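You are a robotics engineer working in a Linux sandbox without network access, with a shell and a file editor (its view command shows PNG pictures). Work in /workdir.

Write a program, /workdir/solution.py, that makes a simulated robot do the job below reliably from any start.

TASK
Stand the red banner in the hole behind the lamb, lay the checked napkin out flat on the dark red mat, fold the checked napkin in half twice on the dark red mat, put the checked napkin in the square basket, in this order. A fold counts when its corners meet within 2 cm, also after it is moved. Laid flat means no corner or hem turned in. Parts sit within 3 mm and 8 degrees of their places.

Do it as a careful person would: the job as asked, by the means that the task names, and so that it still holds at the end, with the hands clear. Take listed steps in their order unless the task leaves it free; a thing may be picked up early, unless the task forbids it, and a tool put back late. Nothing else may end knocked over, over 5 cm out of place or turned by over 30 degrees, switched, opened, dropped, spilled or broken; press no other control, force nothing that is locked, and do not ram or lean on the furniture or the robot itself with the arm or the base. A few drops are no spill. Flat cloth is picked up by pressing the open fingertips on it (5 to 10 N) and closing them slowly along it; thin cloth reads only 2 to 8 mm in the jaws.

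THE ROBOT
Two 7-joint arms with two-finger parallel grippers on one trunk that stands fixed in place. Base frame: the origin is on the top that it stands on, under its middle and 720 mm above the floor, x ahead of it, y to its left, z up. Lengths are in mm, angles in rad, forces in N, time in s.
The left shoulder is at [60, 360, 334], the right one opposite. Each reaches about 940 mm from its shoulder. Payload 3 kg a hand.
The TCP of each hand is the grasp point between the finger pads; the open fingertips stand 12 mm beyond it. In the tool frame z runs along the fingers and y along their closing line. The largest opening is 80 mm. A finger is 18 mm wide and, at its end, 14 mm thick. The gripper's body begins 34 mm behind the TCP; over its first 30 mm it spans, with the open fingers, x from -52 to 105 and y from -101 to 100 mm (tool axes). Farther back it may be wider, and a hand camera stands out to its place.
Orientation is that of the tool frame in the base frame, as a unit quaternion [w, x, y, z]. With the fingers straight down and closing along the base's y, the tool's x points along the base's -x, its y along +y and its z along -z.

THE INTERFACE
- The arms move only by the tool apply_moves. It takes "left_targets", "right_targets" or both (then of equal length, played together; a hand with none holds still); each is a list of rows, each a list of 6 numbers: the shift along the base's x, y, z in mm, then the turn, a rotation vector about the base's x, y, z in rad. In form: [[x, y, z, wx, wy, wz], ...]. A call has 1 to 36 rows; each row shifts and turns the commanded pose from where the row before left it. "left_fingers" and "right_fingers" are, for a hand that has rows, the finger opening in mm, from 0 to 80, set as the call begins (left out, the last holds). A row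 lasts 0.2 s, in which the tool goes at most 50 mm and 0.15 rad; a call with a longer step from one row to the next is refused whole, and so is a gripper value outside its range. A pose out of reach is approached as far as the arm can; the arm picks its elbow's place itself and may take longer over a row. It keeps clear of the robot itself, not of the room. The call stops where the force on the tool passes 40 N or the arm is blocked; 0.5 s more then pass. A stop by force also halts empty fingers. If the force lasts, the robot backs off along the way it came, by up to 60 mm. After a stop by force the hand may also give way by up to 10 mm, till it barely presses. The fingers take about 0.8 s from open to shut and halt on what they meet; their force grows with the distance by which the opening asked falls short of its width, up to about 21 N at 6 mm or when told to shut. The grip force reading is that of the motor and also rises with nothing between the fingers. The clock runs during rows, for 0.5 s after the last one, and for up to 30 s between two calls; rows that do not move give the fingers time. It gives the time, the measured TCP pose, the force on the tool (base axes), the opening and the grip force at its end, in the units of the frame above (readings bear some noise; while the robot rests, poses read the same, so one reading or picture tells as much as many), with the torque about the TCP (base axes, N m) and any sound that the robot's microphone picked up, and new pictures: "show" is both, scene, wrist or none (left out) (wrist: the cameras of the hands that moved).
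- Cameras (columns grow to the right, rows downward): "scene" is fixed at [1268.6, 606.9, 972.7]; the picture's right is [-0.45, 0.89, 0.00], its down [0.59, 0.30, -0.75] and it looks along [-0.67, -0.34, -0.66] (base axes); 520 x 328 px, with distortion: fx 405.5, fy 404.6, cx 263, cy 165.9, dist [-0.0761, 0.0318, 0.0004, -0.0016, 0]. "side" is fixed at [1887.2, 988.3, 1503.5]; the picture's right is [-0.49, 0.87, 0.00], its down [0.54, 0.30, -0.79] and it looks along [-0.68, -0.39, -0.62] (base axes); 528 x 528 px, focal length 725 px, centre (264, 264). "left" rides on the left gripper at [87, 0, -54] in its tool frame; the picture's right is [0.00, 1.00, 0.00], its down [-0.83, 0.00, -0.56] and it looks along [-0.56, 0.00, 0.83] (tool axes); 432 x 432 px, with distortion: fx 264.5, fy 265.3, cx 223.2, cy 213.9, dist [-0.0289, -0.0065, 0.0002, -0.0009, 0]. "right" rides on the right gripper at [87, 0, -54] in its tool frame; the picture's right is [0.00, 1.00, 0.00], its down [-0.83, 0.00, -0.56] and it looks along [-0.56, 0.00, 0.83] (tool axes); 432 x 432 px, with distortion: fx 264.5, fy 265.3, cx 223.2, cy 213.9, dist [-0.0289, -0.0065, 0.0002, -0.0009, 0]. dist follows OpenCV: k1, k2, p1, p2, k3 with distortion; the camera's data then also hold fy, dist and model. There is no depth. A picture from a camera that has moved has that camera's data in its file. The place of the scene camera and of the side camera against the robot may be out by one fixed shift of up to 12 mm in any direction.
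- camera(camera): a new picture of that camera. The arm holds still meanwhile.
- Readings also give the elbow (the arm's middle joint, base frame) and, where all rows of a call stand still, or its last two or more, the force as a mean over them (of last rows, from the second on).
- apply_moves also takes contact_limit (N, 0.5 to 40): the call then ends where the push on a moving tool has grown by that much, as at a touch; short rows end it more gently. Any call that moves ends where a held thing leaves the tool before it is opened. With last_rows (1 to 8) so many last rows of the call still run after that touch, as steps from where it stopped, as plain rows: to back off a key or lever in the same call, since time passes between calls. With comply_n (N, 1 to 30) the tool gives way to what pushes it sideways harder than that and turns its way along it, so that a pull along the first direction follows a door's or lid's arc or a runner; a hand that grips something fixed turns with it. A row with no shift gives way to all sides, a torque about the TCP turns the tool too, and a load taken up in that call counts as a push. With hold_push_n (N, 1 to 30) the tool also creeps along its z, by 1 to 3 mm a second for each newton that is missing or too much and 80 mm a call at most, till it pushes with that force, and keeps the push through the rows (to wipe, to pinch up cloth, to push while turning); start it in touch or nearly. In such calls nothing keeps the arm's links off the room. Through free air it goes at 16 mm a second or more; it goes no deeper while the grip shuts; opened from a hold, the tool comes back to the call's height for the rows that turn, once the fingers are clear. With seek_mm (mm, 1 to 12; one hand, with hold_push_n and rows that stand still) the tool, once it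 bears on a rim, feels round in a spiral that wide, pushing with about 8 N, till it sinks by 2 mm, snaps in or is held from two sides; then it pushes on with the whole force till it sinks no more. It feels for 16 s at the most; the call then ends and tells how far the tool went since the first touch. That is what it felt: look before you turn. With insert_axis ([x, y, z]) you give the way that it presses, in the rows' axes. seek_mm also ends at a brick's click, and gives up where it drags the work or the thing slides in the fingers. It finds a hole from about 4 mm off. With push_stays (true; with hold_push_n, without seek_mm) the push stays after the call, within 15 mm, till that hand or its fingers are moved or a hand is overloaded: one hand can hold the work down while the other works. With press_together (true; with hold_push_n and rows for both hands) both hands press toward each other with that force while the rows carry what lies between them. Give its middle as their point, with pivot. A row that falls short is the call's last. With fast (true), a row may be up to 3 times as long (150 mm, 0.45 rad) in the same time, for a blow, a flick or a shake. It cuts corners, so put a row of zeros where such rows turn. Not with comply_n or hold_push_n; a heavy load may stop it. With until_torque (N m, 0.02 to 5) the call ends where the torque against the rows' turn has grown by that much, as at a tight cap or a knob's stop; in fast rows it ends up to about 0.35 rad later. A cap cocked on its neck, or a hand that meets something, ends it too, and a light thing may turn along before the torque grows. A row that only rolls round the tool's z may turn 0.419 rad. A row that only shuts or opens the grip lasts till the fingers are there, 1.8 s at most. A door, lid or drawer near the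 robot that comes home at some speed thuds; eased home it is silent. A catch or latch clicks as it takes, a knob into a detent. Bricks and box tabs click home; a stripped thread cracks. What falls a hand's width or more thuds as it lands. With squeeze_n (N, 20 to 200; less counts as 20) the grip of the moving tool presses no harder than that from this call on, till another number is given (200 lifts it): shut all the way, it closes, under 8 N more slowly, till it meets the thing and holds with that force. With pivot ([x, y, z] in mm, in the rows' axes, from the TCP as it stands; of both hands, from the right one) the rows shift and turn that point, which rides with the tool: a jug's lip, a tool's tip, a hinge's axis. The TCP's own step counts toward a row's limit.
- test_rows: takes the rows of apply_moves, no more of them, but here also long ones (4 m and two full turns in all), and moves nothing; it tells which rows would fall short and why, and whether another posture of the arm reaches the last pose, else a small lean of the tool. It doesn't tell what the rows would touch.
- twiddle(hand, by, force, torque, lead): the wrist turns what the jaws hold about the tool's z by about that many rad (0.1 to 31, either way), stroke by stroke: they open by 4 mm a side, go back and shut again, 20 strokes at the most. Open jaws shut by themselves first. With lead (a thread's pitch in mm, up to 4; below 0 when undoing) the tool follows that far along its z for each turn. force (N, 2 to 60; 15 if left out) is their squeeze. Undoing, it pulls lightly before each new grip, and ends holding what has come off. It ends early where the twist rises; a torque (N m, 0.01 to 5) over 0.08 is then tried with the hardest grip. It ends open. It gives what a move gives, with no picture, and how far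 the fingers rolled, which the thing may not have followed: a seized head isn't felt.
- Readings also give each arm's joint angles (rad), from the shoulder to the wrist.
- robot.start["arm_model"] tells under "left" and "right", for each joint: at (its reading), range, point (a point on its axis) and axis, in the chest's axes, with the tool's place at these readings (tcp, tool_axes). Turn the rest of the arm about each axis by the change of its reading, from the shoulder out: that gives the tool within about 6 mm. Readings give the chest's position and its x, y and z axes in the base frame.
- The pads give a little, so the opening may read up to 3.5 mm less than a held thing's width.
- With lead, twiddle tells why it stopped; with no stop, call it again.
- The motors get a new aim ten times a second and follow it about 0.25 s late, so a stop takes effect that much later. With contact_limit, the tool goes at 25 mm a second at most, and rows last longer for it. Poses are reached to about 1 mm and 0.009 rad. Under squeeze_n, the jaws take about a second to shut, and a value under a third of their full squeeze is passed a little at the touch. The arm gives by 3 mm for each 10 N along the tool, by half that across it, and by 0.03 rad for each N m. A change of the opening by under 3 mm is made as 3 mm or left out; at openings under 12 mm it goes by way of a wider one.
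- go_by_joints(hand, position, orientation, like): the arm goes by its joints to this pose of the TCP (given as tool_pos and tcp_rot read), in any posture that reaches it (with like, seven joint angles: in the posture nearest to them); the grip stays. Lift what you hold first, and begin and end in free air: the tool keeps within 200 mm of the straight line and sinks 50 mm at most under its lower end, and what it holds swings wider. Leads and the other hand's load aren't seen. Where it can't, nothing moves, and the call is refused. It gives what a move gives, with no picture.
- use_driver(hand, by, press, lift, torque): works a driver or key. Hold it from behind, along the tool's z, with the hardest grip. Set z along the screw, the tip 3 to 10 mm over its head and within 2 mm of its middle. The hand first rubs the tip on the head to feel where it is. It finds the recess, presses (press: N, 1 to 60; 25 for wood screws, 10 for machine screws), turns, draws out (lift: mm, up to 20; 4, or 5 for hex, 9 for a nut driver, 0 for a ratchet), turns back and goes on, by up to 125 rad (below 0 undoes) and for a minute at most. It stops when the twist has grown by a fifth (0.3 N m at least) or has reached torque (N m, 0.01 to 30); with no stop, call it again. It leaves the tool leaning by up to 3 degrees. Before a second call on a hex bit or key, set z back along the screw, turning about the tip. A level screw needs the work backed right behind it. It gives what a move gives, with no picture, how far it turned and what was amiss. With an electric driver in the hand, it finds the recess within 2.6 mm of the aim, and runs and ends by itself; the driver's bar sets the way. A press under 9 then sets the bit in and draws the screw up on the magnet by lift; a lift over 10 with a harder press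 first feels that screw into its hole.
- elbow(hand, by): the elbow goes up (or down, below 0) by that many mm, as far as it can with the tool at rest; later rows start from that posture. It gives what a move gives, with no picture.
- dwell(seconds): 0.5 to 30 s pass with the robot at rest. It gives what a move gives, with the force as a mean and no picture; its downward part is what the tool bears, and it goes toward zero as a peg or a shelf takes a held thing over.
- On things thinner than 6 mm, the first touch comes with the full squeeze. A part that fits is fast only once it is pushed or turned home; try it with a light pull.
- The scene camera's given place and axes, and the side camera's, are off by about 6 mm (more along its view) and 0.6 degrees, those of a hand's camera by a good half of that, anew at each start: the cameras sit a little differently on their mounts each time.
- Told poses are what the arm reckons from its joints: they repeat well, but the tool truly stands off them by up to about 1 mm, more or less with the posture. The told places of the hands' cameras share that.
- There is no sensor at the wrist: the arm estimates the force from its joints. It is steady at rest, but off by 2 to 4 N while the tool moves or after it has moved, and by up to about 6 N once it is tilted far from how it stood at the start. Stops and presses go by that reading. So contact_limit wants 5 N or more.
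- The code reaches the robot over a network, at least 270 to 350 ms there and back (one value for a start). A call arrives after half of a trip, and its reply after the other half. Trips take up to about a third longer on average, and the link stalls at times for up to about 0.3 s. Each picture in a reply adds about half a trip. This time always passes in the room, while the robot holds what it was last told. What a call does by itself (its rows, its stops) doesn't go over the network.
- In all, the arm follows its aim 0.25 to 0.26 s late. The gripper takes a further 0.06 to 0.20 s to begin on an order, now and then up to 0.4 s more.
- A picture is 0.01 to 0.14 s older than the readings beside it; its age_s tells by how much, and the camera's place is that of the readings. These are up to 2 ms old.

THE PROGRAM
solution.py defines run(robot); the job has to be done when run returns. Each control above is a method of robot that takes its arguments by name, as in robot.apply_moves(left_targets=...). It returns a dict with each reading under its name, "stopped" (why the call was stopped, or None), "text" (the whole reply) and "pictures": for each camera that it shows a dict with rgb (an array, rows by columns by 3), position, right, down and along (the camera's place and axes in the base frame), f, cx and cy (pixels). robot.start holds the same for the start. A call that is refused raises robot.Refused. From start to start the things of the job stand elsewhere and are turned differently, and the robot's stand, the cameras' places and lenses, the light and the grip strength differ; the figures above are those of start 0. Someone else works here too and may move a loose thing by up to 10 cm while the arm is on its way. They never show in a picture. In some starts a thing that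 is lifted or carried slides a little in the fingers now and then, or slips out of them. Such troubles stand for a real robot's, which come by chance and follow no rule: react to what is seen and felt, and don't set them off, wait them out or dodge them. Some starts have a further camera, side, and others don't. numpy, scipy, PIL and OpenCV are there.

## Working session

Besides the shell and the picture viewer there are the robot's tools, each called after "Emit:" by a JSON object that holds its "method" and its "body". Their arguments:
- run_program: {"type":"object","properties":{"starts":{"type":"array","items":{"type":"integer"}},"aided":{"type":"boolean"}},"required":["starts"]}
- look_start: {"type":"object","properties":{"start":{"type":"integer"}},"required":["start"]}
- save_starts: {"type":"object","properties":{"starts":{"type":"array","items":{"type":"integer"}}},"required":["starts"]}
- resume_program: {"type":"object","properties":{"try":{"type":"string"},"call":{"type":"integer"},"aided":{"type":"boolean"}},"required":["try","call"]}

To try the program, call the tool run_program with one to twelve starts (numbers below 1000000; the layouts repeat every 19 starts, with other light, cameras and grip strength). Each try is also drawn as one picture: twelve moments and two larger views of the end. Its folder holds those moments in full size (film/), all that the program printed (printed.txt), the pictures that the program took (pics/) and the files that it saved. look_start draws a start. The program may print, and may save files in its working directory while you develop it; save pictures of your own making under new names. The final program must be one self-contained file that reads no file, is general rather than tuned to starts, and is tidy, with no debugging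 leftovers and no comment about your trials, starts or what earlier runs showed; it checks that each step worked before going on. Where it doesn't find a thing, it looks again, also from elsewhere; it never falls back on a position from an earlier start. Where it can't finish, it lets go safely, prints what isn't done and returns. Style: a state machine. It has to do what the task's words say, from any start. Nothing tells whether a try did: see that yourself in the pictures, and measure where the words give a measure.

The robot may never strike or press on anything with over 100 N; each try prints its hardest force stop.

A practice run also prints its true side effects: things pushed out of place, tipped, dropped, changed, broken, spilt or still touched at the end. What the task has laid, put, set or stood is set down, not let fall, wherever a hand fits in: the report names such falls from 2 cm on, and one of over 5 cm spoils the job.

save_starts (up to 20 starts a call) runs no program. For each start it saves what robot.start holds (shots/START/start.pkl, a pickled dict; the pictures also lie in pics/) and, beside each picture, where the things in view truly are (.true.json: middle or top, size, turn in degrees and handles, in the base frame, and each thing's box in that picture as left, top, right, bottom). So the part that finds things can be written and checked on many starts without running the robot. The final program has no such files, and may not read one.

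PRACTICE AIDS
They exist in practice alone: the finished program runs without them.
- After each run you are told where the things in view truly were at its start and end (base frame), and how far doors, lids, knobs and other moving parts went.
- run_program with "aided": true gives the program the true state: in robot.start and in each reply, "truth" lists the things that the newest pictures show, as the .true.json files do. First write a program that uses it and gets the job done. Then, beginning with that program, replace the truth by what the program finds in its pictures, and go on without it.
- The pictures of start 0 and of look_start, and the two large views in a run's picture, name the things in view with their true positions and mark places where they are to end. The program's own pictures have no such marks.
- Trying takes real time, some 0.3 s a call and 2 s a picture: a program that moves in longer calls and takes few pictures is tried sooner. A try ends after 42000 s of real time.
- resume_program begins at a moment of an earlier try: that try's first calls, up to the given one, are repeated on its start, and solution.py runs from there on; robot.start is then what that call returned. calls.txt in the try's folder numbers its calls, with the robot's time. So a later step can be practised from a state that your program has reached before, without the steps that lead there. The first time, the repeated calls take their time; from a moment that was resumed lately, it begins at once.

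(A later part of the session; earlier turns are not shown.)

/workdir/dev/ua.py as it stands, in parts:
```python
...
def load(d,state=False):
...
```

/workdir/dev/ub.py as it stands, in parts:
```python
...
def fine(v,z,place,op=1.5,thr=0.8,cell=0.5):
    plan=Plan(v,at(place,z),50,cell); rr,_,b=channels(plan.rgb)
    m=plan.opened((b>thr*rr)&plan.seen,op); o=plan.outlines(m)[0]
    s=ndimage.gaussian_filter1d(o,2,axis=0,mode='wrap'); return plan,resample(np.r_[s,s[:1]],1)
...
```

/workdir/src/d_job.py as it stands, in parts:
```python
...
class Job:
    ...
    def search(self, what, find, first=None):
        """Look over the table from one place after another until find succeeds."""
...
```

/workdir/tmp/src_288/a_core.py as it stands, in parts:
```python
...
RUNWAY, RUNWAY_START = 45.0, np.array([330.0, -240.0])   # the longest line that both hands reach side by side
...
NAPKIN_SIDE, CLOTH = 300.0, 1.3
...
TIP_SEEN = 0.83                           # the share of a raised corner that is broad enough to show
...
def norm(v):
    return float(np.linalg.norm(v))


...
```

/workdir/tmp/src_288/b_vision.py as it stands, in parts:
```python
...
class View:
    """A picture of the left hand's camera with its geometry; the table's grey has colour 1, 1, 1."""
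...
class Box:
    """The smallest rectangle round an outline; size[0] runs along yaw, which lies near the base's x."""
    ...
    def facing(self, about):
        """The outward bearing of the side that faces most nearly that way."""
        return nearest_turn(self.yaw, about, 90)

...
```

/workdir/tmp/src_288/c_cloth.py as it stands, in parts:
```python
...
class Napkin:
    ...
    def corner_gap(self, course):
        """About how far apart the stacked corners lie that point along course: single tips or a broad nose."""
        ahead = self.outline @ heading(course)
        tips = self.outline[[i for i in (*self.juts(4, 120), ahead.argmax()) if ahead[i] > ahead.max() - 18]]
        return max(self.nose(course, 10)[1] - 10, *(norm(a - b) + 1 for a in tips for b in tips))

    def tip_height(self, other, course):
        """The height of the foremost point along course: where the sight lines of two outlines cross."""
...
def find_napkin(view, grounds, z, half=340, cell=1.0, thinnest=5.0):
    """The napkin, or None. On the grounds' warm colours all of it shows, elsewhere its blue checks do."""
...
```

```bash
cd /workdir && cat > tmp/q288.txt <<'E'
571 [[286.0, 349.0, 11.0], [293.0, 344.0, 12.0], [293.0, 342.0, 7.0], [297.0, 344.0, 6.0]]
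572 [[277.0, 351.0, 11.0], [289.0, 343.0, 10.0], [287.0, 348.0, 10.0], [287.0, 346.0, 6.0]]
573 [[293.0, 343.0, 14.0], [292.0, 337.0, 24.0], [294.0, 352.0, 28.0], [302.0, 343.0, 6.0]]
574 [[286.0, 341.0, 14.0], [281.0, 339.0, 22.0], [292.0, 335.0, 10.0], [295.0, 344.0, 8.0]]
575 [[284.0, 347.0, 7.0], [283.0, 354.0, 12.0], [288.0, 345.0, 14.0], [287.0, 349.0, 9.0]]
576 [[287.0, 546.0, 18.0], [294.0, 539.0, 9.0], [293.0, 543.0, 14.0], [291.0, 542.0, 11.0]]
577 [[277.0, 357.0, 11.0], [294.0, 347.0, 10.0], [291.0, 347.0, 10.0], [290.0, 350.0, 8.0]]
578 [[277.0, 345.0, 7.0], [279.0, 333.0, 12.0], [284.0, 330.0, 6.0], [292.0, 333.0, 6.0]]
579 [[266.0, 560.0, 10.0], [288.0, 553.0, 8.0], [285.0, 553.0, 8.0], [277.0, 555.0, 6.0]]
580 [[283.0, 352.0, 14.0], [291.0, 343.0, 11.0], [285.0, 346.0, 6.0], [294.0, 347.0, 6.0]]
581 [[286.0, 347.0, 13.0], [291.0, 343.0, 10.0], [290.0, 347.0, 13.0], [290.0, 347.0, 12.0]]
582 [[291.0, 344.0, 13.0], [277.0, 346.0, 9.0], [281.0, 336.0, 15.0], [296.0, 343.0, 6.0]]
E
python3 dev/q.py < tmp/q288.txt; cat dev/q.py; sed -n '/def fold_again/,$p' src/d_job.py
```

```text
571 13.1 (flat 12.1)
572 14.5 (flat 14.4)
573 25.1 (flat 15.1)
574 20.4 (flat 14.9)
575 10.5 (flat 10.3)
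576 13.4 (flat 9.9)
577 19.7 (flat 19.7)
578 19.2 (flat 19.2)
579 23.2 (flat 23.1)
580 14.5 (flat 12.1)
581 7.1 (flat 6.4)
582 19.5 (flat 19.2)
import sys, numpy as np
from itertools import combinations
def Q(c):
    c=np.array(c,float); return max(np.linalg.norm(a-b) for a,b in combinations(c,2)), max(np.linalg.norm((a-b)[:2]) for a,b in combinations(c,2))
if __name__=='__main__':
    for l in sys.stdin:
        n,c=l.split(' ',1); print(n,'%.1f (flat %.1f)'%Q(eval(c)))
    def fold_again(self):
        """Lift the strip by the middles of its long sides and lay it down doubled."""
        hems = self.napkin.side(90)
        grip, _ = hems.middle_grip(4, 1)
        opposite = grip + 124 * left_of(hems.along) + 3 * hems.along
        ridge = self.pinch_ridge([(grip, hems.along), (opposite, hems.along)], 46)
        start = self.mat.nearest(RUNWAY_START, -45)
        self.lay_doubled(ridge, start, RUNWAY)
        self.napkin, self.trailing = (start + 160 * heading(RUNWAY), 220), RUNWAY + 135
        return self.inspect_napkin

    def look_at_corners(self):
        """The outline of the four stacked corners from close by, and the bearing along which they point."""
        course = self.napkin.box.facing(RUNWAY) + 135
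        place = self.napkin.corner_toward(heading(course)).point
        view = self.look_from(at(place, 150), course + 180, 20)
        close = find_napkin(view, [self.mat, self.basket], self.ground(place) + 2 * CLOTH, 120, 0.5)
        if close is None or norm(close.nose(course, 10)[0] - place) > 35:
            raise Setback("the napkin's corners are not where they were")
        return close, course

    def off_wall(self, place):
        """In the basket, the nearest place at which a finger clears the wall."""
        return self.basket.nearest(place, -29) if self.basket and self.basket.holds(place, 10) else place

    def gather_corners(self, inset):
        """Shut the left hand on the four corners, that far in from their tips, and lift them just off the ground."""
        close, course = self.look_at_corners()
        middle, width = close.nose(course, inset + FINGER_WIDTH / 2)
        half = np.clip(width + 12, 30 + 2 * inset, 78) / 2
        middle += FINGER_WIDTH / 2 * heading(course)
        pads = [self.off_wall(middle + half * heading(course + turn)) for turn in (90, -90)]
        place, across = np.mean(pads, 0), pads[0] - pads[1]
        self.gather(LEFT, place, bearing(across) + 90, 5, norm(across))
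        self.arms.shift({LEFT: 4 * UP}, step=2)
        return place

    def release_corners(self):
        self.arms.set_fingers([LEFT], 44)
        self.arms.rise([LEFT], 70, step=15)

    def nip_corners(self):
        """Push the four corners onto one another."""
        self.gather_corners(9)
        self.release_corners()
        return self.check_corners

    def pat_corners(self):
        """Bend the tips that stand up down onto the others with the shut fingers."""
        close, course = self.look_at_corners()
        place = self.off_wall(close.nose(course, 14)[0] + 9 * heading(course))
        self.press({LEFT: (place, tool(course + 180, 5))}, 0, self.ground(place) + 3 * CLOTH, 0)
        self.arms.rise([LEFT], 70, step=15)
        return self.check_corners

    def check_corners(self):
        """See whether the four corners meet, on the mat or in the basket."""
        self.rest_right_arm()
        if self.basket and self.touch_ups:
            self.locate_basket()
        if self.locate_napkin().is_packet():
            close, course = self.look_at_corners()
            fine = find_napkin(close.view, [self.mat, self.basket], close.level, 120, 0.5, thinnest=1.5)
            apart = (fine or close).corner_gap(course)
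            raised = max(close.tip_height(self.napkin, course) - close.level, 0) / TIP_SEEN
            self.gap = norm((apart, raised))
            if self.gap > self.GAP_LIMITS[self.touch_ups]:
                self.touch_ups += 1
                return self.pat_corners if raised > max(apart, 14) else self.nip_corners
        self.touch_ups = 0
        return self.inspect_basket

    # ---- the basket

    def locate_basket(self):
        self.rest_right_arm()
        self.basket = self.search('the basket', find_basket, self.basket and self.basket.centre - (40, 0))
        self.home = self.home or self.basket
        self.notice_block()
        return self.basket

    def basket_is_away(self):
        return self.home is not None and norm(self.basket.centre - self.home.centre) > 25

    def berth(self):
        """The place for the basket just beyond the napkin's crease, and the bearing that leads into it."""
        facing = self.napkin.box.facing(RUNWAY)
        return self.napkin.box.centre + (NAPKIN_SIDE / 4 + 32 + BASKET_SIDE / 2) * heading(facing), facing

    def inspect_basket(self):
        """See how the basket stands to the folded napkin."""
        basket, napkin = self.locate_basket(), self.locate_napkin()
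        if basket.holds(napkin.outline) or not napkin.is_packet():
            return self.check_basket
        goal, facing = self.berth()
        ready = norm(basket.centre - goal) < 25 and abs(basket.facing(facing) - facing) < 12
        return self.lay_in_basket if ready or basket.holds(napkin.box.centre, 70) else self.bring_basket

    def carry_basket(self, goal, facing):
        """Carry the basket by its far wall, just over the table and round the banner's block; facing is that wall's."""
        arms, start, home = self.arms, self.basket.centre, self.home

        def pose(centre, facing, level):
            grip = centre + (BASKET_SIDE - BASKET_WALL) / 2 * heading(facing)
            return at(grip, level + BASKET_RIM - 9), tool(facing - 90)

        stages = [(start, self.basket.facing(-22))]
        lane = max(self.block[0] + 170, 600)
        ends = np.clip([start[1], goal[1]], self.block[1] - 120, self.block[1] + 160)
        if np.ptp(ends) > 30:
            stages += [(np.array([lane, y]), home.yaw) for y in ends]
        stages += [(goal + 20 * (goal[1] < ends[1] < ends[0] - 30), facing), (goal, facing)]
        levels = [MAT_TOP * self.mat.holds(centre, 20) for centre in (start, goal)]
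        arms.travel(LEFT, *pose(*stages[0], levels[0] + 45), fingers=24)
        arms.go(LEFT, *pose(*stages[0], levels[0]), step=6)
        arms.set_fingers([LEFT], 0)
        if not 3 < arms.opening(LEFT) < 12:
            raise Setback("the fingers did not close on the basket's wall")
        try:
            arms.follow({LEFT: [pose(*stage, 36) for stage in stages]}, step=[4] + [18] * (len(stages) - 1))
            arms.lower_until_touch([LEFT], 35.5 - levels[1], force=14)
        finally:
            facing = bearing(arms.rotation(LEFT)[:, 1])
            centre = arms.position(LEFT)[:2] - BASKET_SIDE / 2 * heading(facing)
            self.basket = Box(centre + BASKET_SIDE / np.sqrt(2) * heading(facing + np.arange(45, 360, 90)).T)
        arms.set_fingers([LEFT], 20)
        arms.rise([LEFT], 80, step=15)

    def bring_basket(self):
        """Both hands cannot reach the basket where it stands, so bring it to the napkin."""
        goal, facing = self.berth()
        self.carry_basket(goal, facing - 90)
        return self.inspect_basket

    def take_open_edge(self):
        """Gather both ends of the edge opposite the crease and lift the napkin by it."""
        arms, facing = self.arms, self.napkin.box.facing(RUNWAY)
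        right = self.napkin.corner_toward(heading(facing - 135)).point + 14 * heading(facing + 45)
        left = self.gather_corners(10)
        arms.go(LEFT, at(left, self.ground(left) + 20), tool(facing - 75, -23))
        self.check_holding([LEFT])
        arms.travel(RIGHT, at(right + 40 * heading(facing - 90), 90), tool(facing + 45, -12))
        self.gather(RIGHT, right, facing + 45, -12, 56)
        arms.shift({RIGHT: 4 * UP})
        ridge = Ridge(arms, norm(right - left) - 5, bearing(right - left), -20, splay=25)
        ridge.lead((left + right) / 2, facing, [(0, 26), (0, 34)], step=5)
        self.check_holding(BOTH)
        ridge.lead((left + right) / 2, facing, [(20, 90), (80, 160), (140, 205)], step=12)
        self.check_holding(BOTH)
        return ridge

    def lay_in_basket(self):
        """Hanging from its open edge the napkin keeps its corners together; lay it in that way, crease first."""
        arms, basket = self.arms, self.basket
        ridge = self.take_open_edge()
        facing = basket.facing(ridge.turn + 90)
        ridge.turn, ridge.length = facing - 90, ridge.length + 5
        floor = self.ground(basket.centre)
        descent = (81, 205), (86, 175), (86, 175), (76, 155), (26, 125), (-26, 85), (-51, 45), (-56, floor + 18)
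        ridge.lead(basket.centre, facing, descent, step=[12, 12, 12, 8, 8, 8, 8, 3])
        arms.set_fingers([RIGHT], 24)
        arms.rise([RIGHT], 100)
        arms.shift({RIGHT: at(80 * heading(ridge.turn), 50)})
        arms.go(LEFT, at(arms.aim[LEFT][0], floor + 17), tool(facing - 45, 25))
        self.release_corners()
        self.napkin = (basket.centre, BASKET_SIDE)
        return self.check_corners

    def return_basket(self):
        """Put the basket back where it stood."""
        self.carry_basket(self.home.centre, self.home.yaw)
        return self.check_basket

    def check_basket(self):
        """See that the basket is back in its place with the folded napkin in it."""
        basket = self.locate_basket()
        if self.basket_is_away():
            return self.return_basket
        self.napkin = (basket.centre, BASKET_SIDE)
        napkin = self.locate_napkin()
        if napkin.is_packet() and basket.holds(napkin.outline, 10):
            self.steps_done = 5
            return None
        return None if self.given_up else self.inspect_napkin


def run(robot):
    Job(robot).run()
```

```bash
cd /workdir && sed -n 1,100p src/c_cloth.py; cat dev/va.py; grep -n GAP_LIMITS src/*.py
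```

```text
# ---------------------------------------------------------------- the napkin's shape

def left_of(direction):
    return np.array([-direction[1], direction[0]])


def deal(grips):
    """Which hand takes which of two grips, each a place and a closing direction."""
    return dict(zip(BOTH, sorted(grips, key=lambda grip: grip[0] @ heading(-55))))


def within_press(grips):
    return all(can_press(hand, grip[0]) for hand, grip in deal(grips).items())


class Corner:
    """A corner of an outline, with the directions of the hems that leave it."""

    def __init__(self, outline, index):
        self.index = index
        self.ahead, self.behind, meet = self.hems(outline, 6, 32)
        self.angle = (bearing(self.behind) - bearing(self.ahead)) % 360
        self.inward = heading(bearing(self.ahead) + self.angle / 2)
        self.point = meet if norm(meet - outline[index]) < 7 else outline[index]
        self.ideal = self.hems(outline, 22, 70)[2]
        self.blunt = float(((outline - self.ideal) @ self.inward).min())

    def hems(self, outline, near, far):
        """The directions of the two hems between those distances from the corner, and where their lines meet."""
        arms = [outline[(self.index + sign * np.arange(near, far)) % len(outline)] for sign in (1, -1)]
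        ahead, behind = (unit(outer.mean(0) - inner.mean(0)) for inner, outer in (np.split(arm, 2) for arm in arms))
        run = np.linalg.lstsq(np.c_[ahead, -behind], arms[1].mean(0) - arms[0].mean(0), rcond=None)[0][0]
        return ahead, behind, arms[0].mean(0) + run * ahead


class Napkin:
    """The napkin's outline from above, taken to lie at one level: anticlockwise points, a millimetre apart."""

    def __init__(self, view, level, outline, whole):
        self.view, self.level, self.whole = view, level, whole
        smooth = ndimage.gaussian_filter1d(outline, 2.0, axis=0, mode='wrap')
        self.outline = resample(np.r_[smooth, smooth[:1]], 1.0)
        self.share = area(self.outline) / NAPKIN_SIDE ** 2
        self.box = Box(self.outline)

    def juts(self, span, widest):
        """The indices at which the outline, taken that far to either side, juts out at less than an angle."""
        ahead, behind = (np.roll(self.outline, shift, 0) - self.outline for shift in (-span, span))
        angle = np.degrees(np.arctan2(*behind.T[::-1]) - np.arctan2(*ahead.T[::-1])) % 360
        sharpest = angle == ndimage.minimum_filter1d(angle, 2 * span + 1, mode='wrap')
        return np.flatnonzero(sharpest & (angle < widest))

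    def corners(self):
        return [Corner(self.outline, index) for index in self.juts(20, 130)]

    def nose(self, course, depth):
        """The middle and the width of the outline at a depth behind its foremost point along course."""
        axes = np.array([heading(course), heading(course + 90)])
        ahead, aside = (self.outline @ axes.T).T
        aside = aside[ahead > ahead.max() - depth]
        return (ahead.max() - depth, (aside.min() + aside.max()) / 2) @ axes, np.ptp(aside)

    def corner_gap(self, course):
        """About how far apart the stacked corners lie that point along course: single tips or a broad nose."""
        ahead = self.outline @ heading(course)
        tips = self.outline[[i for i in (*self.juts(4, 120), ahead.argmax()) if ahead[i] > ahead.max() - 18]]
        return max(self.nose(course, 10)[1] - 10, *(norm(a - b) + 1 for a in tips for b in tips))

    def tip_height(self, other, course):
        """The height of the foremost point along course: where the sight lines of two outlines cross."""
        lines = []
        for napkin in (self, other):
            eye, tip = napkin.view.origin, (napkin.outline @ heading(course)).max()
            slope = (tip - eye[:2] @ heading(course)) / (eye[2] - napkin.level)
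            lines.append((tip + slope * napkin.level, slope))
        return np.divide(*np.subtract(*lines))

    def corner_toward(self, direction):
        return Corner(self.outline, int(np.argmax(self.outline @ direction)))

    def stretch(self, first, second):
        """The outline from one corner on to another."""
        count = (second.index - first.index) % len(self.outline) + 1
        return np.roll(self.outline, -first.index, 0)[:count]

    def side(self, facing):
        """The side whose outward bearing is nearest to facing."""
        return Side(self, *(self.corner_toward(heading(self.box.facing(facing) + turn)) for turn in (-45, 45)))

    def sides(self):
        return [self.side(self.box.yaw + turn) for turn in (0, 90, 180, 270)]

    def best_hem(self, facing):
        """The stretch within reach that looks most like a whole hem and faces that way, or None."""
        sides = [Side(self, a, b) for a, b in permutations(self.corners(), 2)]
        hems = [s for s in sides if 200 < s.length < 320 and s.flaw() < 140 * self.share and s.in_reach()]
        return min(hems, default=None, key=lambda s: s.flaw() - 25 * heading(s.facing) @ heading(facing))

# va.py RUNDIR:STATE[:idx] ... : raw left pictures kept in a state
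import sys,pickle,cv2,numpy as np
ims=[]
for a in sys.argv[1:]:
    d,st,*ix=a.split(':'); K=pickle.load(open(f'/workdir/runs/{d}/keep.pkl','rb'))[3]
    L=[(n,q) for n,s,q in K if s==st and (st!='check_corners' or q['pictures']['left']['position'][2]<170)]
    if ix: L=[(n,q) for n,q in L if str(n) in ix[0].split(',')]
    for n,q in L:
        im=q['pictures']['left']['rgb'][...,::-1].copy()
        if st=='check_corners': im=cv2.resize(im[150:366,115:331],None,fx=2,fy=2,interpolation=cv2.INTER_CUBIC)
        cv2.putText(im,f'{d[-3:]} #{n}',(3,14),0,.5,(0,255,255)); ims.append(im)
        print(d,n,[t['own_corners'] for t in q['truth'] if t['name']=='checked napkin'])
ims+=[ims[0]*0]*(-len(ims)%4)
cv2.imwrite('/workdir/tmp/m.png',np.vstack([np.hstack(ims[i:i+4]) for i in range(0,len(ims),4)]))
src/d_job.py:13:    GAP_LIMITS = (16, 17, 18, 20, 20, np.inf)  # for the corners, after so many touch-ups
src/d_job.py:565:            if self.gap > self.GAP_LIMITS[self.touch_ups]:
```

```bash
cd /workdir && grep -n "^RUNWAY\|^TIP_SEEN\|^CLOTH\|^BASKET" src/*.py; grep -n "def gather" -A16 src/d_job.py | head -40; grep -n "def middle_grip" -A22 src/c_cloth.py; cat > dev/bias.py <<'E'
import glob,re,sys,pickle,numpy as np
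from itertools import combinations
rows={}
for d in sorted(glob.glob('runs/*_start*')):
    n=int(d.split('/')[1].split('_')[0])
    if n not in map(int,sys.argv[1:]): continue
    st=[];seen={}
    for l in open(d+'/log.txt'):
        if l.startswith('=='): st.append(l.split()[1])
        m=re.search(r'nap Q(\d+).*rel3,2,1 (.*)',l)
        if m:
            R=np.array(eval('[(0,0,0),'+m[2].replace(')(','),(')+']'))[[0,3,2,1]]
            acts=[s for s in st if s in('fold_again','nip_corners','pat_corners','lay_in_basket','return_basket')]
            if 'fold_again' not in acts: continue
            acts=acts[len(acts)-1-acts[::-1].index('fold_again'):]
            key='1 fold' if len(acts)==1 else '2 nip' if len(acts)==2 and acts[-1]=='nip_corners' else '3 laid' if acts[-1]=='lay_in_basket' else '4 bnip' if acts[-2:]==['lay_in_basket','nip_corners'] else '5 end' if acts[-1]=='return_basket' else None
            if key: seen[key]=R
    for k,R in seen.items(): rows.setdefault(k,[]).append((d[-3:],R))
np.set_printoptions(precision=1,suppress=True,linewidth=200)
for k in sorted(rows):
    A=np.array([R-R.mean(0) for _,R in rows[k]]); Q=[max(np.linalg.norm(a-b) for a,b in combinations(R,2)) for R in A]
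    print(k,len(A),'Q',np.sort(Q).round().astype(int))
    for i in range(4): print('   c%d'%i,np.median(A[:,i],0),'sd',A[:,i].std(0))
E
python3 dev/bias.py 264 268 282
```

```text
src/a_core.py:26:RUNWAY, RUNWAY_START = 45.0, np.array([330.0, -240.0])   # the longest line that both hands reach side by side
src/a_core.py:31:BASKET_SIDE, BASKET_WALL, BASKET_RIM, BASKET_FLOOR = 220.0, 7.0, 30.0, 5.0
src/a_core.py:40:TIP_SEEN = 0.83                           # the share of a raised corner that is broad enough to show
356:    def gather(self, hand, place, inward, pitch, opening):
357-        """Shut the fingers on a corner from both sides, just clear of the ground, which takes all its layers."""
358-        level = self.ground(place)
359-        clearance = 0.3 if can_press(hand, place) else 0.5
360-        for attempt in range(3):
361-            pose = place + 5 * attempt * heading(inward), tool(inward, pitch)
362-            self.pinch({hand: pose}, min(opening + 8 * attempt, 80), level, 0.4 * attempt - clearance)
363-            if self.arms.opening(hand) > 1.45:
364-                break
365-
366-    def fetch_napkin(self):
367-        """Draw the napkin onto the mat by one corner, low and straight at first, which opens the hems that trail."""
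368-        arms, napkin = self.arms, self.napkin
369-        corner = napkin.corner_toward(heading(-45))
370-        place = corner.point + 38 * corner.ahead + 20 * corner.behind
371-        level = self.ground(place) + CLOTH
372-        self.pinch({LEFT: (place, tool(nearest_turn(bearing(corner.ahead) - 90, -30, 180)))}, 50, level)
--
524:    def gather_corners(self, inset):
525-        """Shut the left hand on the four corners, that far in from their tips, and lift them just off the ground."""
526-        close, course = self.look_at_corners()
527-        middle, width = close.nose(course, inset + FINGER_WIDTH / 2)
528-        half = np.clip(width + 12, 30 + 2 * inset, 78) / 2
529-        middle += FINGER_WIDTH / 2 * heading(course)
530-        pads = [self.off_wall(middle + half * heading(course + turn)) for turn in (90, -90)]
531-        place, across = np.mean(pads, 0), pads[0] - pads[1]
532-        self.gather(LEFT, place, bearing(across) + 90, 5, norm(across))
533-        self.arms.shift({LEFT: 4 * UP}, step=2)
534-        return place
535-
536-    def release_corners(self):
537-        self.arms.set_fingers([LEFT], 44)
538-        self.arms.rise([LEFT], 70, step=15)
539-
540-    def nip_corners(self):
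163:    def middle_grip(self, inset, onward=0.0):
164-        """A place set in from the side's middle, and the side's direction there."""
165-        run = (self.points - self.first.point) @ self.along - onward
166-        a, b = (self.points[np.argmin(np.abs(run - self.length / 2 - reach))] for reach in (-30, 30))
167-        return (a + b) / 2 + inset * left_of(unit(b - a)), unit(b - a)
168-
169-    def corner_grips(self, depth=33.0, inset=12.0):
170-        """For each end, a place on the adjoining side and a closing direction across this one."""
171-        ends = ((self.first.point, self.first.behind, self.first.ahead),
172-                (self.second.point, self.second.ahead, self.second.behind))
173-        return [(point + depth * adjoining + inset * own, unit(adjoining + left_of(self.along)))
174-                for point, adjoining, own in ends]
175-
176-
177-def find_napkin(view, grounds, z, half=340, cell=1.0, thinnest=5.0):
178-    """The napkin, or None. On the grounds' warm colours all of it shows, elsewhere its blue checks do."""
179-    plan = Plan(view, at(view.origin, z), half, cell)
180-    r, _, b = channels(plan.rgb)
181-    on_ground = np.any([plan.within(ground.corners(-10)) for ground in grounds if ground], 0)
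182-    checks = plan.closed(is_blue(plan.rgb) & plan.seen, 22)
183-    cloth = plan.opened(np.where(on_ground, (b > 0.8 * r) & plan.seen, checks), thinnest)
184-    for outline in plan.outlines(cloth)[:4]:
185-        inside = plan.within(outline)
1 fold 35 Q [15 15 18 18 18 18 19 21 21 21 21 21 21 21 22 22 23 23 24 24 25 25 25 25 25 26 26 27 28 28 28 28 29 31 32]
   c0 [ 6.5 12.5 -1.2] sd [2.5 2.3 0.4]
   c1 [-0.2 -7.5  1.8] sd [2.7 3.  0.7]
   c2 [-5.8 -5.   0. ] sd [1.7 3.  0.6]
   c3 [-0.2 -0.2 -1.2] sd [1.5 4.3 0.5]
2 nip 35 Q [ 6  7  7  7  7  7  8  8  9  9  9  9  9  9  9  9  9 10 10 10 10 10 11 11 12 12 12 12 12 13 13 15 16 19 19]
   c0 [ 1.8  3.8 -0.5] sd [1.5 2.2 2.4]
   c1 [-0.2 -3.   2. ] sd [2.4 2.7 1.8]
   c2 [-1.2 -1.5  0.2] sd [1.1 2.2 2.2]
   c3 [-0.2 -0.2 -1.8] sd [1.6 2.9 2. ]
3 laid 35 Q [ 6  6  6  8  8  8  8 10 10 11 12 12 12 12 13 13 14 14 15 15 15 16 16 16 17 17 19 19 19 20 20 20 21 21 23]
   c0 [2.2 4.8 2. ] sd [3.4 2.6 3.7]
   c1 [-2.5 -3.2  0. ] sd [3.7 3.  3.6]
   c2 [-1.5 -0.8  0.2] sd [2.7 2.6 3.6]
   c3 [ 0.  -1.  -2.8] sd [2.2 2.3 2.6]
4 bnip 17 Q [ 6  9 11 11 11 11 13 15 15 15 17 17 19 20 23 24 27]
   c0 [ 3.2  4.5 -1. ] sd [2.7 3.8 3.9]
   c1 [-2.8 -1.2  0. ] sd [3.1 4.5 4.7]
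   c2 [-1.  -0.2  0.5] sd [2.7 2.3 5.1]
   c3 [ 0.  -2.5 -3. ] sd [3.  3.1 3. ]
5 end 11 Q [ 6  6 10 11 13 13 15 15 16 21 21]
   c0 [3.5 5.2 2.2] sd [2.1 3.2 3.6]
   c1 [-2.5 -2.5 -1. ] sd [1.3 2.2 1.7]
   c2 [-1.  -1.5  0.2] sd [1.7 3.2 4.3]
   c3 [ 0.2 -0.5 -3. ] sd [1.4 2.3 1.8]
```

```bash
cd /workdir && grep -n "opposite" dev/x*.py dev/e*.py | grep -v '"""' | cut -c1-210 | tail -24; ls *.md dev/*.md tmp/*.md notes* 2>/dev/null; grep -n "def pinch_ridge" -A22 src/d_job.py; cat dev/uh.py | head -20
```

```text
dev/x101.py:9:    opposite = grip + (124 + drag) * inward + 3 * hems.along
dev/x101.py:15:    ridge = self.pinch_ridge([(grip, hems.along), (opposite, hems.along)], PAR('open', 46)); Job.press = _press
dev/x102.py:15:    opposite = grip + 124 * inward + 3 * hems.along
dev/x102.py:16:    ridge = self.pinch_ridge([(grip, hems.along), (opposite, hems.along)], PAR('open', 46))
dev/x88.py:5:    opposite = grip + 124 * left_of(hems.along) + 3 * hems.along
dev/x88.py:6:    ridge = self.pinch_ridge([(grip, hems.along), (opposite, hems.along)], 46); print([self.arms.opening(h) for h in BOTH])
dev/e28.py:40:        opposite = grip + PAR('len',124) * left_of(hems.along) - PAR('on',1) * hems.along
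dev/e28.py:41:        ridge = self.pinch_ridge([(grip, hems.along), (opposite, hems.along)], 46)
dev/e48.py:3:        opposite = grip + 124 * left_of(hems.along) + 3 * hems.along
dev/e48.py:4:        ridge = self.pinch_ridge([(grip, hems.along), (opposite, hems.along)], 46)
dev/e48.py:9:        opposite = grip + 124 * left_of(hems.along) - 3 * hems.along
dev/e48.py:10:        ridge = self.pinch_ridge([(grip, hems.along), (opposite, hems.along)], 46)
339:    def pinch_ridge(self, grips, opening):
340-        """Pinch up a ridge between two grips and lift it a little; over a short ridge the wrists lean apart."""
341-        grips = deal(grips)
342-        across = grips[RIGHT][0] - grips[LEFT][0]
343-        pitch = np.interp(norm(across), (120, 215, 280), (-23, -16, 0))
344-        self.pinch({hand: (place, tool(nearest_turn(bearing(closing) + 90, bearing(across) + turn, 180), pitch))
345-                    for turn, (hand, (place, closing)) in zip((0, 180), grips.items())}, opening)
346-        self.arms.rise(BOTH, 34, step=8)
347-        self.check_holding(BOTH)
348-        return Ridge(self.arms, norm(across), bearing(across), pitch)
349-
350-    def ground(self, place):
351-        """The height of what the napkin lies on at a place."""
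352-        if self.basket and self.basket.holds(place):
353-            return BASKET_FLOOR + MAT_TOP * self.mat.holds(self.basket.centre)
354-        return MAT_TOP * self.mat.holds(place, 20)
355-
356-    def gather(self, hand, place, inward, pitch, opening):
357-        """Shut the fingers on a corner from both sides, just clear of the ground, which takes all its layers."""
358-        level = self.ground(place)
359-        clearance = 0.3 if can_press(hand, place) else 0.5
360-        for attempt in range(3):
361-            pose = place + 5 * attempt * heading(inward), tool(inward, pitch)
# the top views of the napkin in an unaided try, with what the program reads from them
from ua import *
d=sys.argv[1]; Q=[reply(f) for f in sorted(glob.glob(f'/workdir/runs/{d}/pics/???_left.json'))[1:]]
P=lambda q:q['pictures']['left']; err=np.zeros((2,3)); white=table_colour(View(Q[0],np.ones(3),err)); V=lambda q:View(q,white,err)
i=[i for i,q in enumerate(Q) if abs(P(q)['position'][2]-220)<4][0]; err[0]+=find_mount_error(V(Q[i])); mat=find_mat(V(Q[i+1])); ims=[]
for q in Q:
    if int(q['n'])>35 and 280<P(q)['position'][2]<490 and P(q)['right'][1]>0.9:
        n=find_napkin(V(q),[mat],5.3)
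        if not n: continue
        print(q['n'],'%.3f'%n.share,[(round(s.length),round(s.bend),round(s.first.blunt)) for s in n.sides()],n.is_flat())
        ims.append(u8(Plan(V(q),at(n.box.centre,5),210,1.4).rgb.transpose(1,0,2),q['n']))
sheet(ims[:int(sys.argv[2])],6)
```

```bash
cd /workdir && python3 - <<'E'
import glob,json,cv2,numpy as np
ims=[]
for s in (573,574,577,578,579,582):
    L=[]
    for f in sorted(glob.glob(f'runs/288_start{s}/pics/*left*.json')):
        j=json.load(open(f)); p=j.get('position')
        if p and p[2]<170: L.append(f)
    print(s,[f.split('/')[-1][:3] for f in L])
    for f in L[-3:]:
        im=cv2.imread(f.replace('.json','.png')); im=cv2.resize(im[150:366,115:331],None,fx=1.5,fy=1.5,interpolation=cv2.INTER_CUBIC)
        cv2.putText(im,f'{s} {f.split("/")[-1][:3]}',(3,14),0,.5,(0,255,255)); ims.append(im)
cv2.imwrite('tmp/m.png',np.hstack([np.vstack(ims[i:i+3]) for i in range(0,len(ims),3)]))
E
```

```text
573 ['127', '137', '152', '182']
574 ['125', '134', '150', '177', '178', '188']
577 ['127', '136', '151', '177']
578 ['125', '134', '150', '177', '178', '184']
579 ['138', '147', '160', '176', '201']
582 ['125', '134', '150', '176']
```

View /workdir/tmp/m.png

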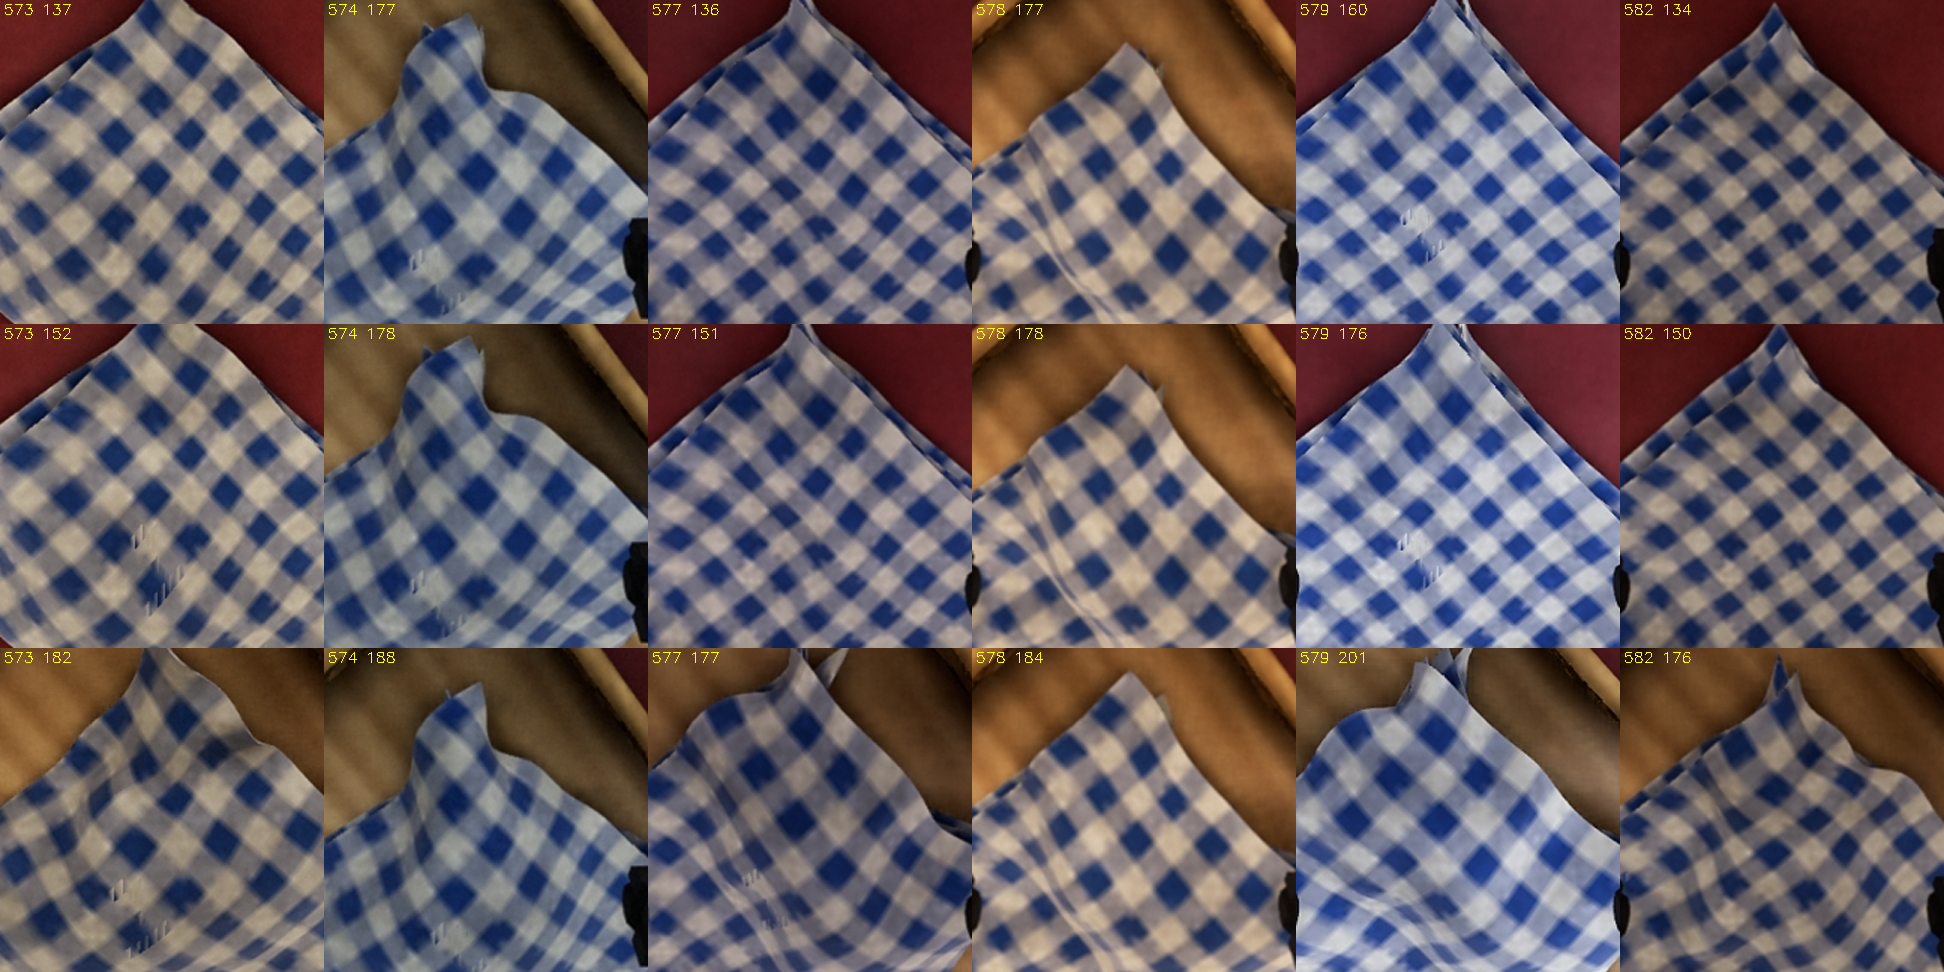

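```bash
cd /workdir && cat dev/ua.py; ls dev/*.py | grep -v "/[ex][0-9]" | tr '\n' ' '; grep -n "def level_camera" -A14 src/d_job.py; grep -n "def locate_napkin" -A26 src/d_job.py; sed -n 177,200p src/c_cloth.py; cat dev/x88.py; cat dev/e48.py | head -14
```

```text
# rebuilds views from the pictures of an unaided try
from k import *
import json
CAM=np.array([[0,1,0],[-np.cos(np.radians(34.2)),0,-np.sin(np.radians(34.2))],[-np.sin(np.radians(34.2)),0,np.cos(np.radians(34.2))]])
def reply(f):
    p=json.load(open(f)); p={k:(np.array(v,float) if k in('position','right','down','along') else v) for k,v in p.items()}
    p['rgb']=cv2.imread(f[:-4]+'png')[...,::-1]
    R=np.array([p['right'],p['down'],p['along']]).T@CAM; x,y,z,w=Rotation.from_matrix(R).as_quat()
    return {'pictures':{'left':p},'left_tcp_rot':[w,x,y,z],'left_tool_pos':p['position']-R@(86.2,-0.8,-54.3),'left_gripper_width':80,'n':f[-13:-10]}
def load(d,state=False):
    Q=[reply(f) for f in sorted(glob.glob(f'/workdir/runs/{d}/pics/???_left.json'))[1:]]
    P=lambda q:q['pictures']['left']; err=np.zeros((2,3))
    white=table_colour(View(Q[0],np.ones(3),err)); V=lambda q:View(q,white,err)
    i=[i for i,q in enumerate(Q) if abs(P(q)['position'][2]-220)<4][0]
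    e=None
    while e is None: e=find_mount_error(V(Q[i])); i+=1
    err[0]+=e; mat=find_mat(V(Q[i]))
    i=[i for i,q in enumerate(Q) if P(q)['right'][1]<-0.99][0]
    a,b=(find_napkin(V(q),[mat],5.3) for q in Q[i-1:i+1])
    s,r=(at(centroid(n.outline),MAT_TOP) for n in (a,b)); err[1]=find_mount_tilt(a.view,s,(s+r)/2)
    if state: return white,err,mat
    out=[]; B=None
    for q0,q1 in zip(Q,Q[1:]):
        if P(q0)['position'][2]>500 and int(q0['n'])>100: B=find_basket(V(q0)) or B
        if int(q0['n'])>100 and 250<P(q0)['position'][2]<400 and P(q1)['position'][2]<170:
            top=find_napkin(V(q0),[mat,B],5.3)
            if top and B and B.holds(top.box.centre): out.append(dict(id=(int(d[:3]),int(d[9:]),int(q1['n'])),q0=q0,q1=q1,white=white,err=err,mat=mat.corners(),basket=B.corners()))
    return out
if __name__=='__main__':
    U=[]
    for d in sorted(glob.glob('/workdir/runs/253_*')+glob.glob('/workdir/runs/263_*')):
        try: U+=load(d.split('/')[-1])
        except Exception as e: print(d,repr(e))
    pickle.dump(U,open('/workdir/tmp/ua.pkl','wb')); print(len(U))
dev/al.py dev/all2.py dev/az.py dev/b2.py dev/base.py dev/bias.py dev/bias2.py dev/bl.py dev/bx.py dev/c2.py dev/c3.py dev/cam.py dev/cc.py dev/cs.py dev/cu.py dev/cu2.py dev/cv.py dev/cz.py dev/dg.py dev/dr.py dev/ds.py dev/dt.py dev/du.py dev/dv.py dev/dw.py dev/dx.py dev/dz.py dev/ed.py dev/ev.py dev/f1.py dev/f2.py dev/film.py dev/fl.py dev/fm.py dev/fs.py dev/fv.py dev/fz.py dev/gv.py dev/hf.py dev/hv.py dev/iv.py dev/jj.py dev/k.py dev/kin.py dev/lib.py dev/ln.py dev/log.py dev/lr.py dev/lr2.py dev/ls.py dev/m71.py dev/m72.py dev/m78.py dev/mont.py dev/mw.py dev/mw2.py dev/nips.py dev/np.py dev/nv.py dev/pf.py dev/pg.py dev/ph.py dev/ph2.py dev/pk.py dev/pp.py dev/pz.py dev/q.py dev/qg.py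 dev/qv.py dev/res.py dev/rp.py dev/rv.py dev/sc.py dev/seq.py dev/sets.py dev/sg.py dev/st.py dev/summ.py dev/sv.py dev/sx.py dev/t1.py dev/t10.py dev/t11.py dev/t12.py dev/t13.py dev/t14.py dev/t15.py dev/t16.py dev/t17.py dev/t18.py dev/t2.py dev/t3.py dev/t4.py dev/t5.py dev/t6.py dev/t7.py dev/t8.py dev/t9.py dev/th.py dev/tk.py dev/tn.py dev/tr.py dev/tw.py dev/ua.py dev/ub.py dev/uc.py dev/ud.py dev/ue.py dev/uf.py dev/ug.py dev/uh.py dev/ui.py dev/uj.py dev/unused.py dev/va.py dev/vb.py dev/vc.py dev/vd.py dev/ve.py dev/vf.py dev/vg.py dev/wp.py dev/wr.py dev/wv.py dev/wz.py dev/x.py 252:    def level_camera(self):
253-        """Look at the napkin again with the hand turned half round; it truly lies midway between the two sights."""
254-        first = self.napkin
255-        second = find_napkin(self.look_from(first.view.origin, -180, 18), [self.mat], MAT_TOP + CLOTH)
256-        if second and second.whole and norm(second.box.centre - first.box.centre) < 20:
257-            seen, reverse = (at(centroid(napkin.outline), MAT_TOP) for napkin in (first, second))
258-            self.mount_error[1] = find_mount_tilt(first.view, seen, (seen + reverse) / 2)
259-
260-    def work_place(self, aside=-30):
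261-        """Where on the mat both arms reach well, about that far to the left."""
262-        x, y = self.mat.centre
263-        return np.array([np.clip(465, x - 62, x + 62), np.clip(aside, y - 80, y + 110)])
264-
265-    def inspect_napkin(self):
266-        """Tell from the napkin's outline what it needs next."""
234:    def locate_napkin(self):
235-        def from_afar(view):
236-            return find_napkin(view, [self.mat], MAT_TOP, 440, 2)
237-
238-        napkin = self.napkin
239-        for attempt in range(4):
240-            if napkin is None:
241-                napkin = self.search('the napkin', from_afar)
242-            place, size = (napkin.box.centre, norm(napkin.box.size)) if isinstance(napkin, Napkin) else napkin
243-            height = np.clip(0.9 * size + 60 * attempt, 290, 480)
244-            over = within_reach(LEFT, place - (25 * attempt, 0), 0, min(660, 1080 - height))
245-            view = self.look_down(over, height, 0, 18)
246-            napkin = find_napkin(view, [self.mat, self.basket], MAT_TOP + CLOTH)
247-            if napkin and napkin.whole and norm(napkin.box.centre - place) < 90:
248-                self.napkin = napkin
249-                return napkin
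250-        raise Setback('the napkin does not show whole')
251-
252-    def level_camera(self):
253-        """Look at the napkin again with the hand turned half round; it truly lies midway between the two sights."""
254-        first = self.napkin
255-        second = find_napkin(self.look_from(first.view.origin, -180, 18), [self.mat], MAT_TOP + CLOTH)
256-        if second and second.whole and norm(second.box.centre - first.box.centre) < 20:
257-            seen, reverse = (at(centroid(napkin.outline), MAT_TOP) for napkin in (first, second))
258-            self.mount_error[1] = find_mount_tilt(first.view, seen, (seen + reverse) / 2)
259-
260-    def work_place(self, aside=-30):
def find_napkin(view, grounds, z, half=340, cell=1.0, thinnest=5.0):
    """The napkin, or None. On the grounds' warm colours all of it shows, elsewhere its blue checks do."""
    plan = Plan(view, at(view.origin, z), half, cell)
    r, _, b = channels(plan.rgb)
    on_ground = np.any([plan.within(ground.corners(-10)) for ground in grounds if ground], 0)
    checks = plan.closed(is_blue(plan.rgb) & plan.seen, 22)
    cloth = plan.opened(np.where(on_ground, (b > 0.8 * r) & plan.seen, checks), thinnest)
    for outline in plan.outlines(cloth)[:4]:
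        inside = plan.within(outline)
        if area(outline) > 5000 and checks[inside].mean() > 0.6 and np.percentile(r[inside], 85) > 0.5:
            rim = ndimage.binary_dilation(inside, iterations=3)
            return Napkin(view, z, outline, whole=bool(plan.seen[rim].all()))
    return None

def _fa(self):
    hems = self.napkin.side(90)
    grip, _ = hems.middle_grip(DEV['inset'], 1)
    opposite = grip + 124 * left_of(hems.along) + 3 * hems.along
    ridge = self.pinch_ridge([(grip, hems.along), (opposite, hems.along)], 46); print([self.arms.opening(h) for h in BOTH])
    start = self.mat.nearest(RUNWAY_START, -45)
    self.lay_doubled(ridge, start, RUNWAY)
    self.napkin, self.trailing = (start + 160 * heading(RUNWAY), 220), RUNWAY + 135
    return self.inspect_napkin
_fa.__name__ = 'fold_again'; Job.fold_again = _fa
from ed import *
sub(D, """        grip, _ = hems.middle_grip(4, 1)
        opposite = grip + 124 * left_of(hems.along) + 3 * hems.along
        ridge = self.pinch_ridge([(grip, hems.along), (opposite, hems.along)], 46)
        start = self.mat.nearest(RUNWAY_START, -45)
        self.lay_doubled(ridge, start, RUNWAY)
        self.napkin, self.trailing = (start + 160 * heading(RUNWAY), 220), RUNWAY + 135
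""", """        grip, _ = hems.middle_grip(4, -1)
        opposite = grip + 124 * left_of(hems.along) - 3 * hems.along
        ridge = self.pinch_ridge([(grip, hems.along), (opposite, hems.along)], 46)
        place = self.mat.nearest(RUNWAY_START, -130)
        self.lay_doubled(ridge, place + 160 * heading(RUNWAY), RUNWAY + 180)
        self.napkin, self.trailing = (place, 220), RUNWAY + 45
""")
```

```bash
cd /workdir && cat dev/k.py | head -20; cat > dev/uk.py <<'E'
# what the program measured at each basket check of unaided tries
from ua import *
ims=[]
for d in sys.argv[1:]:
    for u in load(d):
        V=lambda q:View(q,u['white'],u['err']); G=[Box(u['mat']),Box(u['basket'])]
        top=find_napkin(V(u['q0']),G,5.3); course=top.box.facing(RUNWAY)+135; lv=9+2*CLOTH
        close=find_napkin(V(u['q1']),G,lv,120,0.5); fine=find_napkin(close.view,G,lv,120,0.5,thinnest=1.5)
        apart=fine.corner_gap(course); raised=max(close.tip_height(top,course)-lv,0)/TIP_SEEN
        print(u['id'],'apart %.1f raised %.1f gap %.1f'%(apart,raised,norm((apart,raised))))
        im=u['q1']['pictures']['left']['rgb'][...,::-1]; im=cv2.resize(im[115:245,160:290],None,fx=2.3,fy=2.3,interpolation=cv2.INTER_CUBIC)
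        cv2.putText(im,'%d %.0f %.0f'%(u['id'][1],apart,raised),(3,14),0,.5,(0,255,255)); ims.append(im)
ims+=[ims[0]*0]*(-len(ims)%5)
cv2.imwrite('/workdir/tmp/m.png',np.vstack([np.hstack(ims[i:i+5]) for i in range(0,len(ims),5)]))
E
cd dev; PYTHONPATH=. python3 uk.py $(cd ../runs; ls -d 288_*)
```

```text
import pickle,glob,sys
import os
if os.path.exists("/workdir/tmp/m.png") and "keep" not in os.environ: os.remove("/workdir/tmp/m.png")
for f in sorted(glob.glob('/workdir/src/[a-z]_*.py')): exec(open(f).read())
np.set_printoptions(precision=1,suppress=True,linewidth=200)
class K:
    def __init__(s,run,start):
        s.white,s.err,mat,s.keep=pickle.load(open('/workdir/runs/%03d_start%d/keep.pkl'%(run,start),'rb')); s.err=s.err if s.err.ndim>1 else np.array([s.err,np.zeros(3)]); s.mat=None if mat is None else Box(mat)
    def reps(s,state): return [q for n,st,q in s.keep if st==state and 'left' in q['pictures']]
    def views(s,state): return [View(q,s.white,s.err) for q in s.reps(state)]
    def call(s,c): return [View(q,s.white,s.err) for n,st,q in s.keep if n==c][0]
def starts(run): return sorted(int(f.split('start')[1].split('/')[0]) for f in glob.glob('/workdir/runs/%03d_*/keep.pkl'%run))
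def thing(q,name):
    for t in q.get('truth',[]):
        if t['name']==name and 'centre' in t: return t
def hcat(ims):
    H=max(i.shape[0] for i in ims); return np.hstack([cv2.copyMakeBorder(i,0,H-i.shape[0],0,4,0) for i in ims])
def vcat(ims):
    W=max(i.shape[1] for i in ims); return np.vstack([cv2.copyMakeBorder(i,0,4,0,W-i.shape[1],0) for i in ims])
def u8(rgb,t=None):Traceback (most recent call last):
  File "/workdir/dev/uk.py", line 2, in <module>
    from ua import *
  File "/workdir/dev/ua.py", line 2, in <module>
    from k import *
  File "/workdir/dev/k.py", line 4, in <module>
    for f in sorted(glob.glob('/workdir/src/[a-z]_*.py')): exec(open(f).read())
                                                           ~~~~^^^^^^^^^^^^^^^^
  File "<string>", line 9, in <module>
ModuleNotFoundError: No module named 'cv2'
```

View /workdir/tmp/m.png

```text
The path /workdir/tmp/m.png does not exist. Please provide a valid path.
```

```bash
cd /workdir && python3 dev/uk.py $(cd runs; ls -d 288_*)
```

```text
(288, 571, 176) apart 9.9 raised 2.2 gap 10.1
(288, 572, 181) apart 14.4 raised 1.6 gap 14.5
(288, 573, 182) apart 1.0 raised 11.9 gap 12.0
(288, 574, 177) apart 15.4 raised 13.1 gap 20.2
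(288, 574, 188) apart 8.8 raised 14.6 gap 17.1
(288, 575, 175) apart 6.5 raised 2.2 gap 6.9
(288, 576, 179) apart 7.8 raised 7.8 gap 11.0
(288, 577, 177) apart 14.5 raised 1.5 gap 14.6
(288, 578, 177) apart 12.0 raised 19.4 gap 22.8
(288, 578, 184) apart 13.3 raised 5.4 gap 14.4
(288, 579, 201) apart 9.7 raised 0.0 gap 9.7
(288, 580, 178) apart 7.0 raised 0.0 gap 7.0
(288, 581, 179) apart 4.9 raised 1.5 gap 5.1
(288, 582, 176) apart 1.0 raised 10.4 gap 10.4
```

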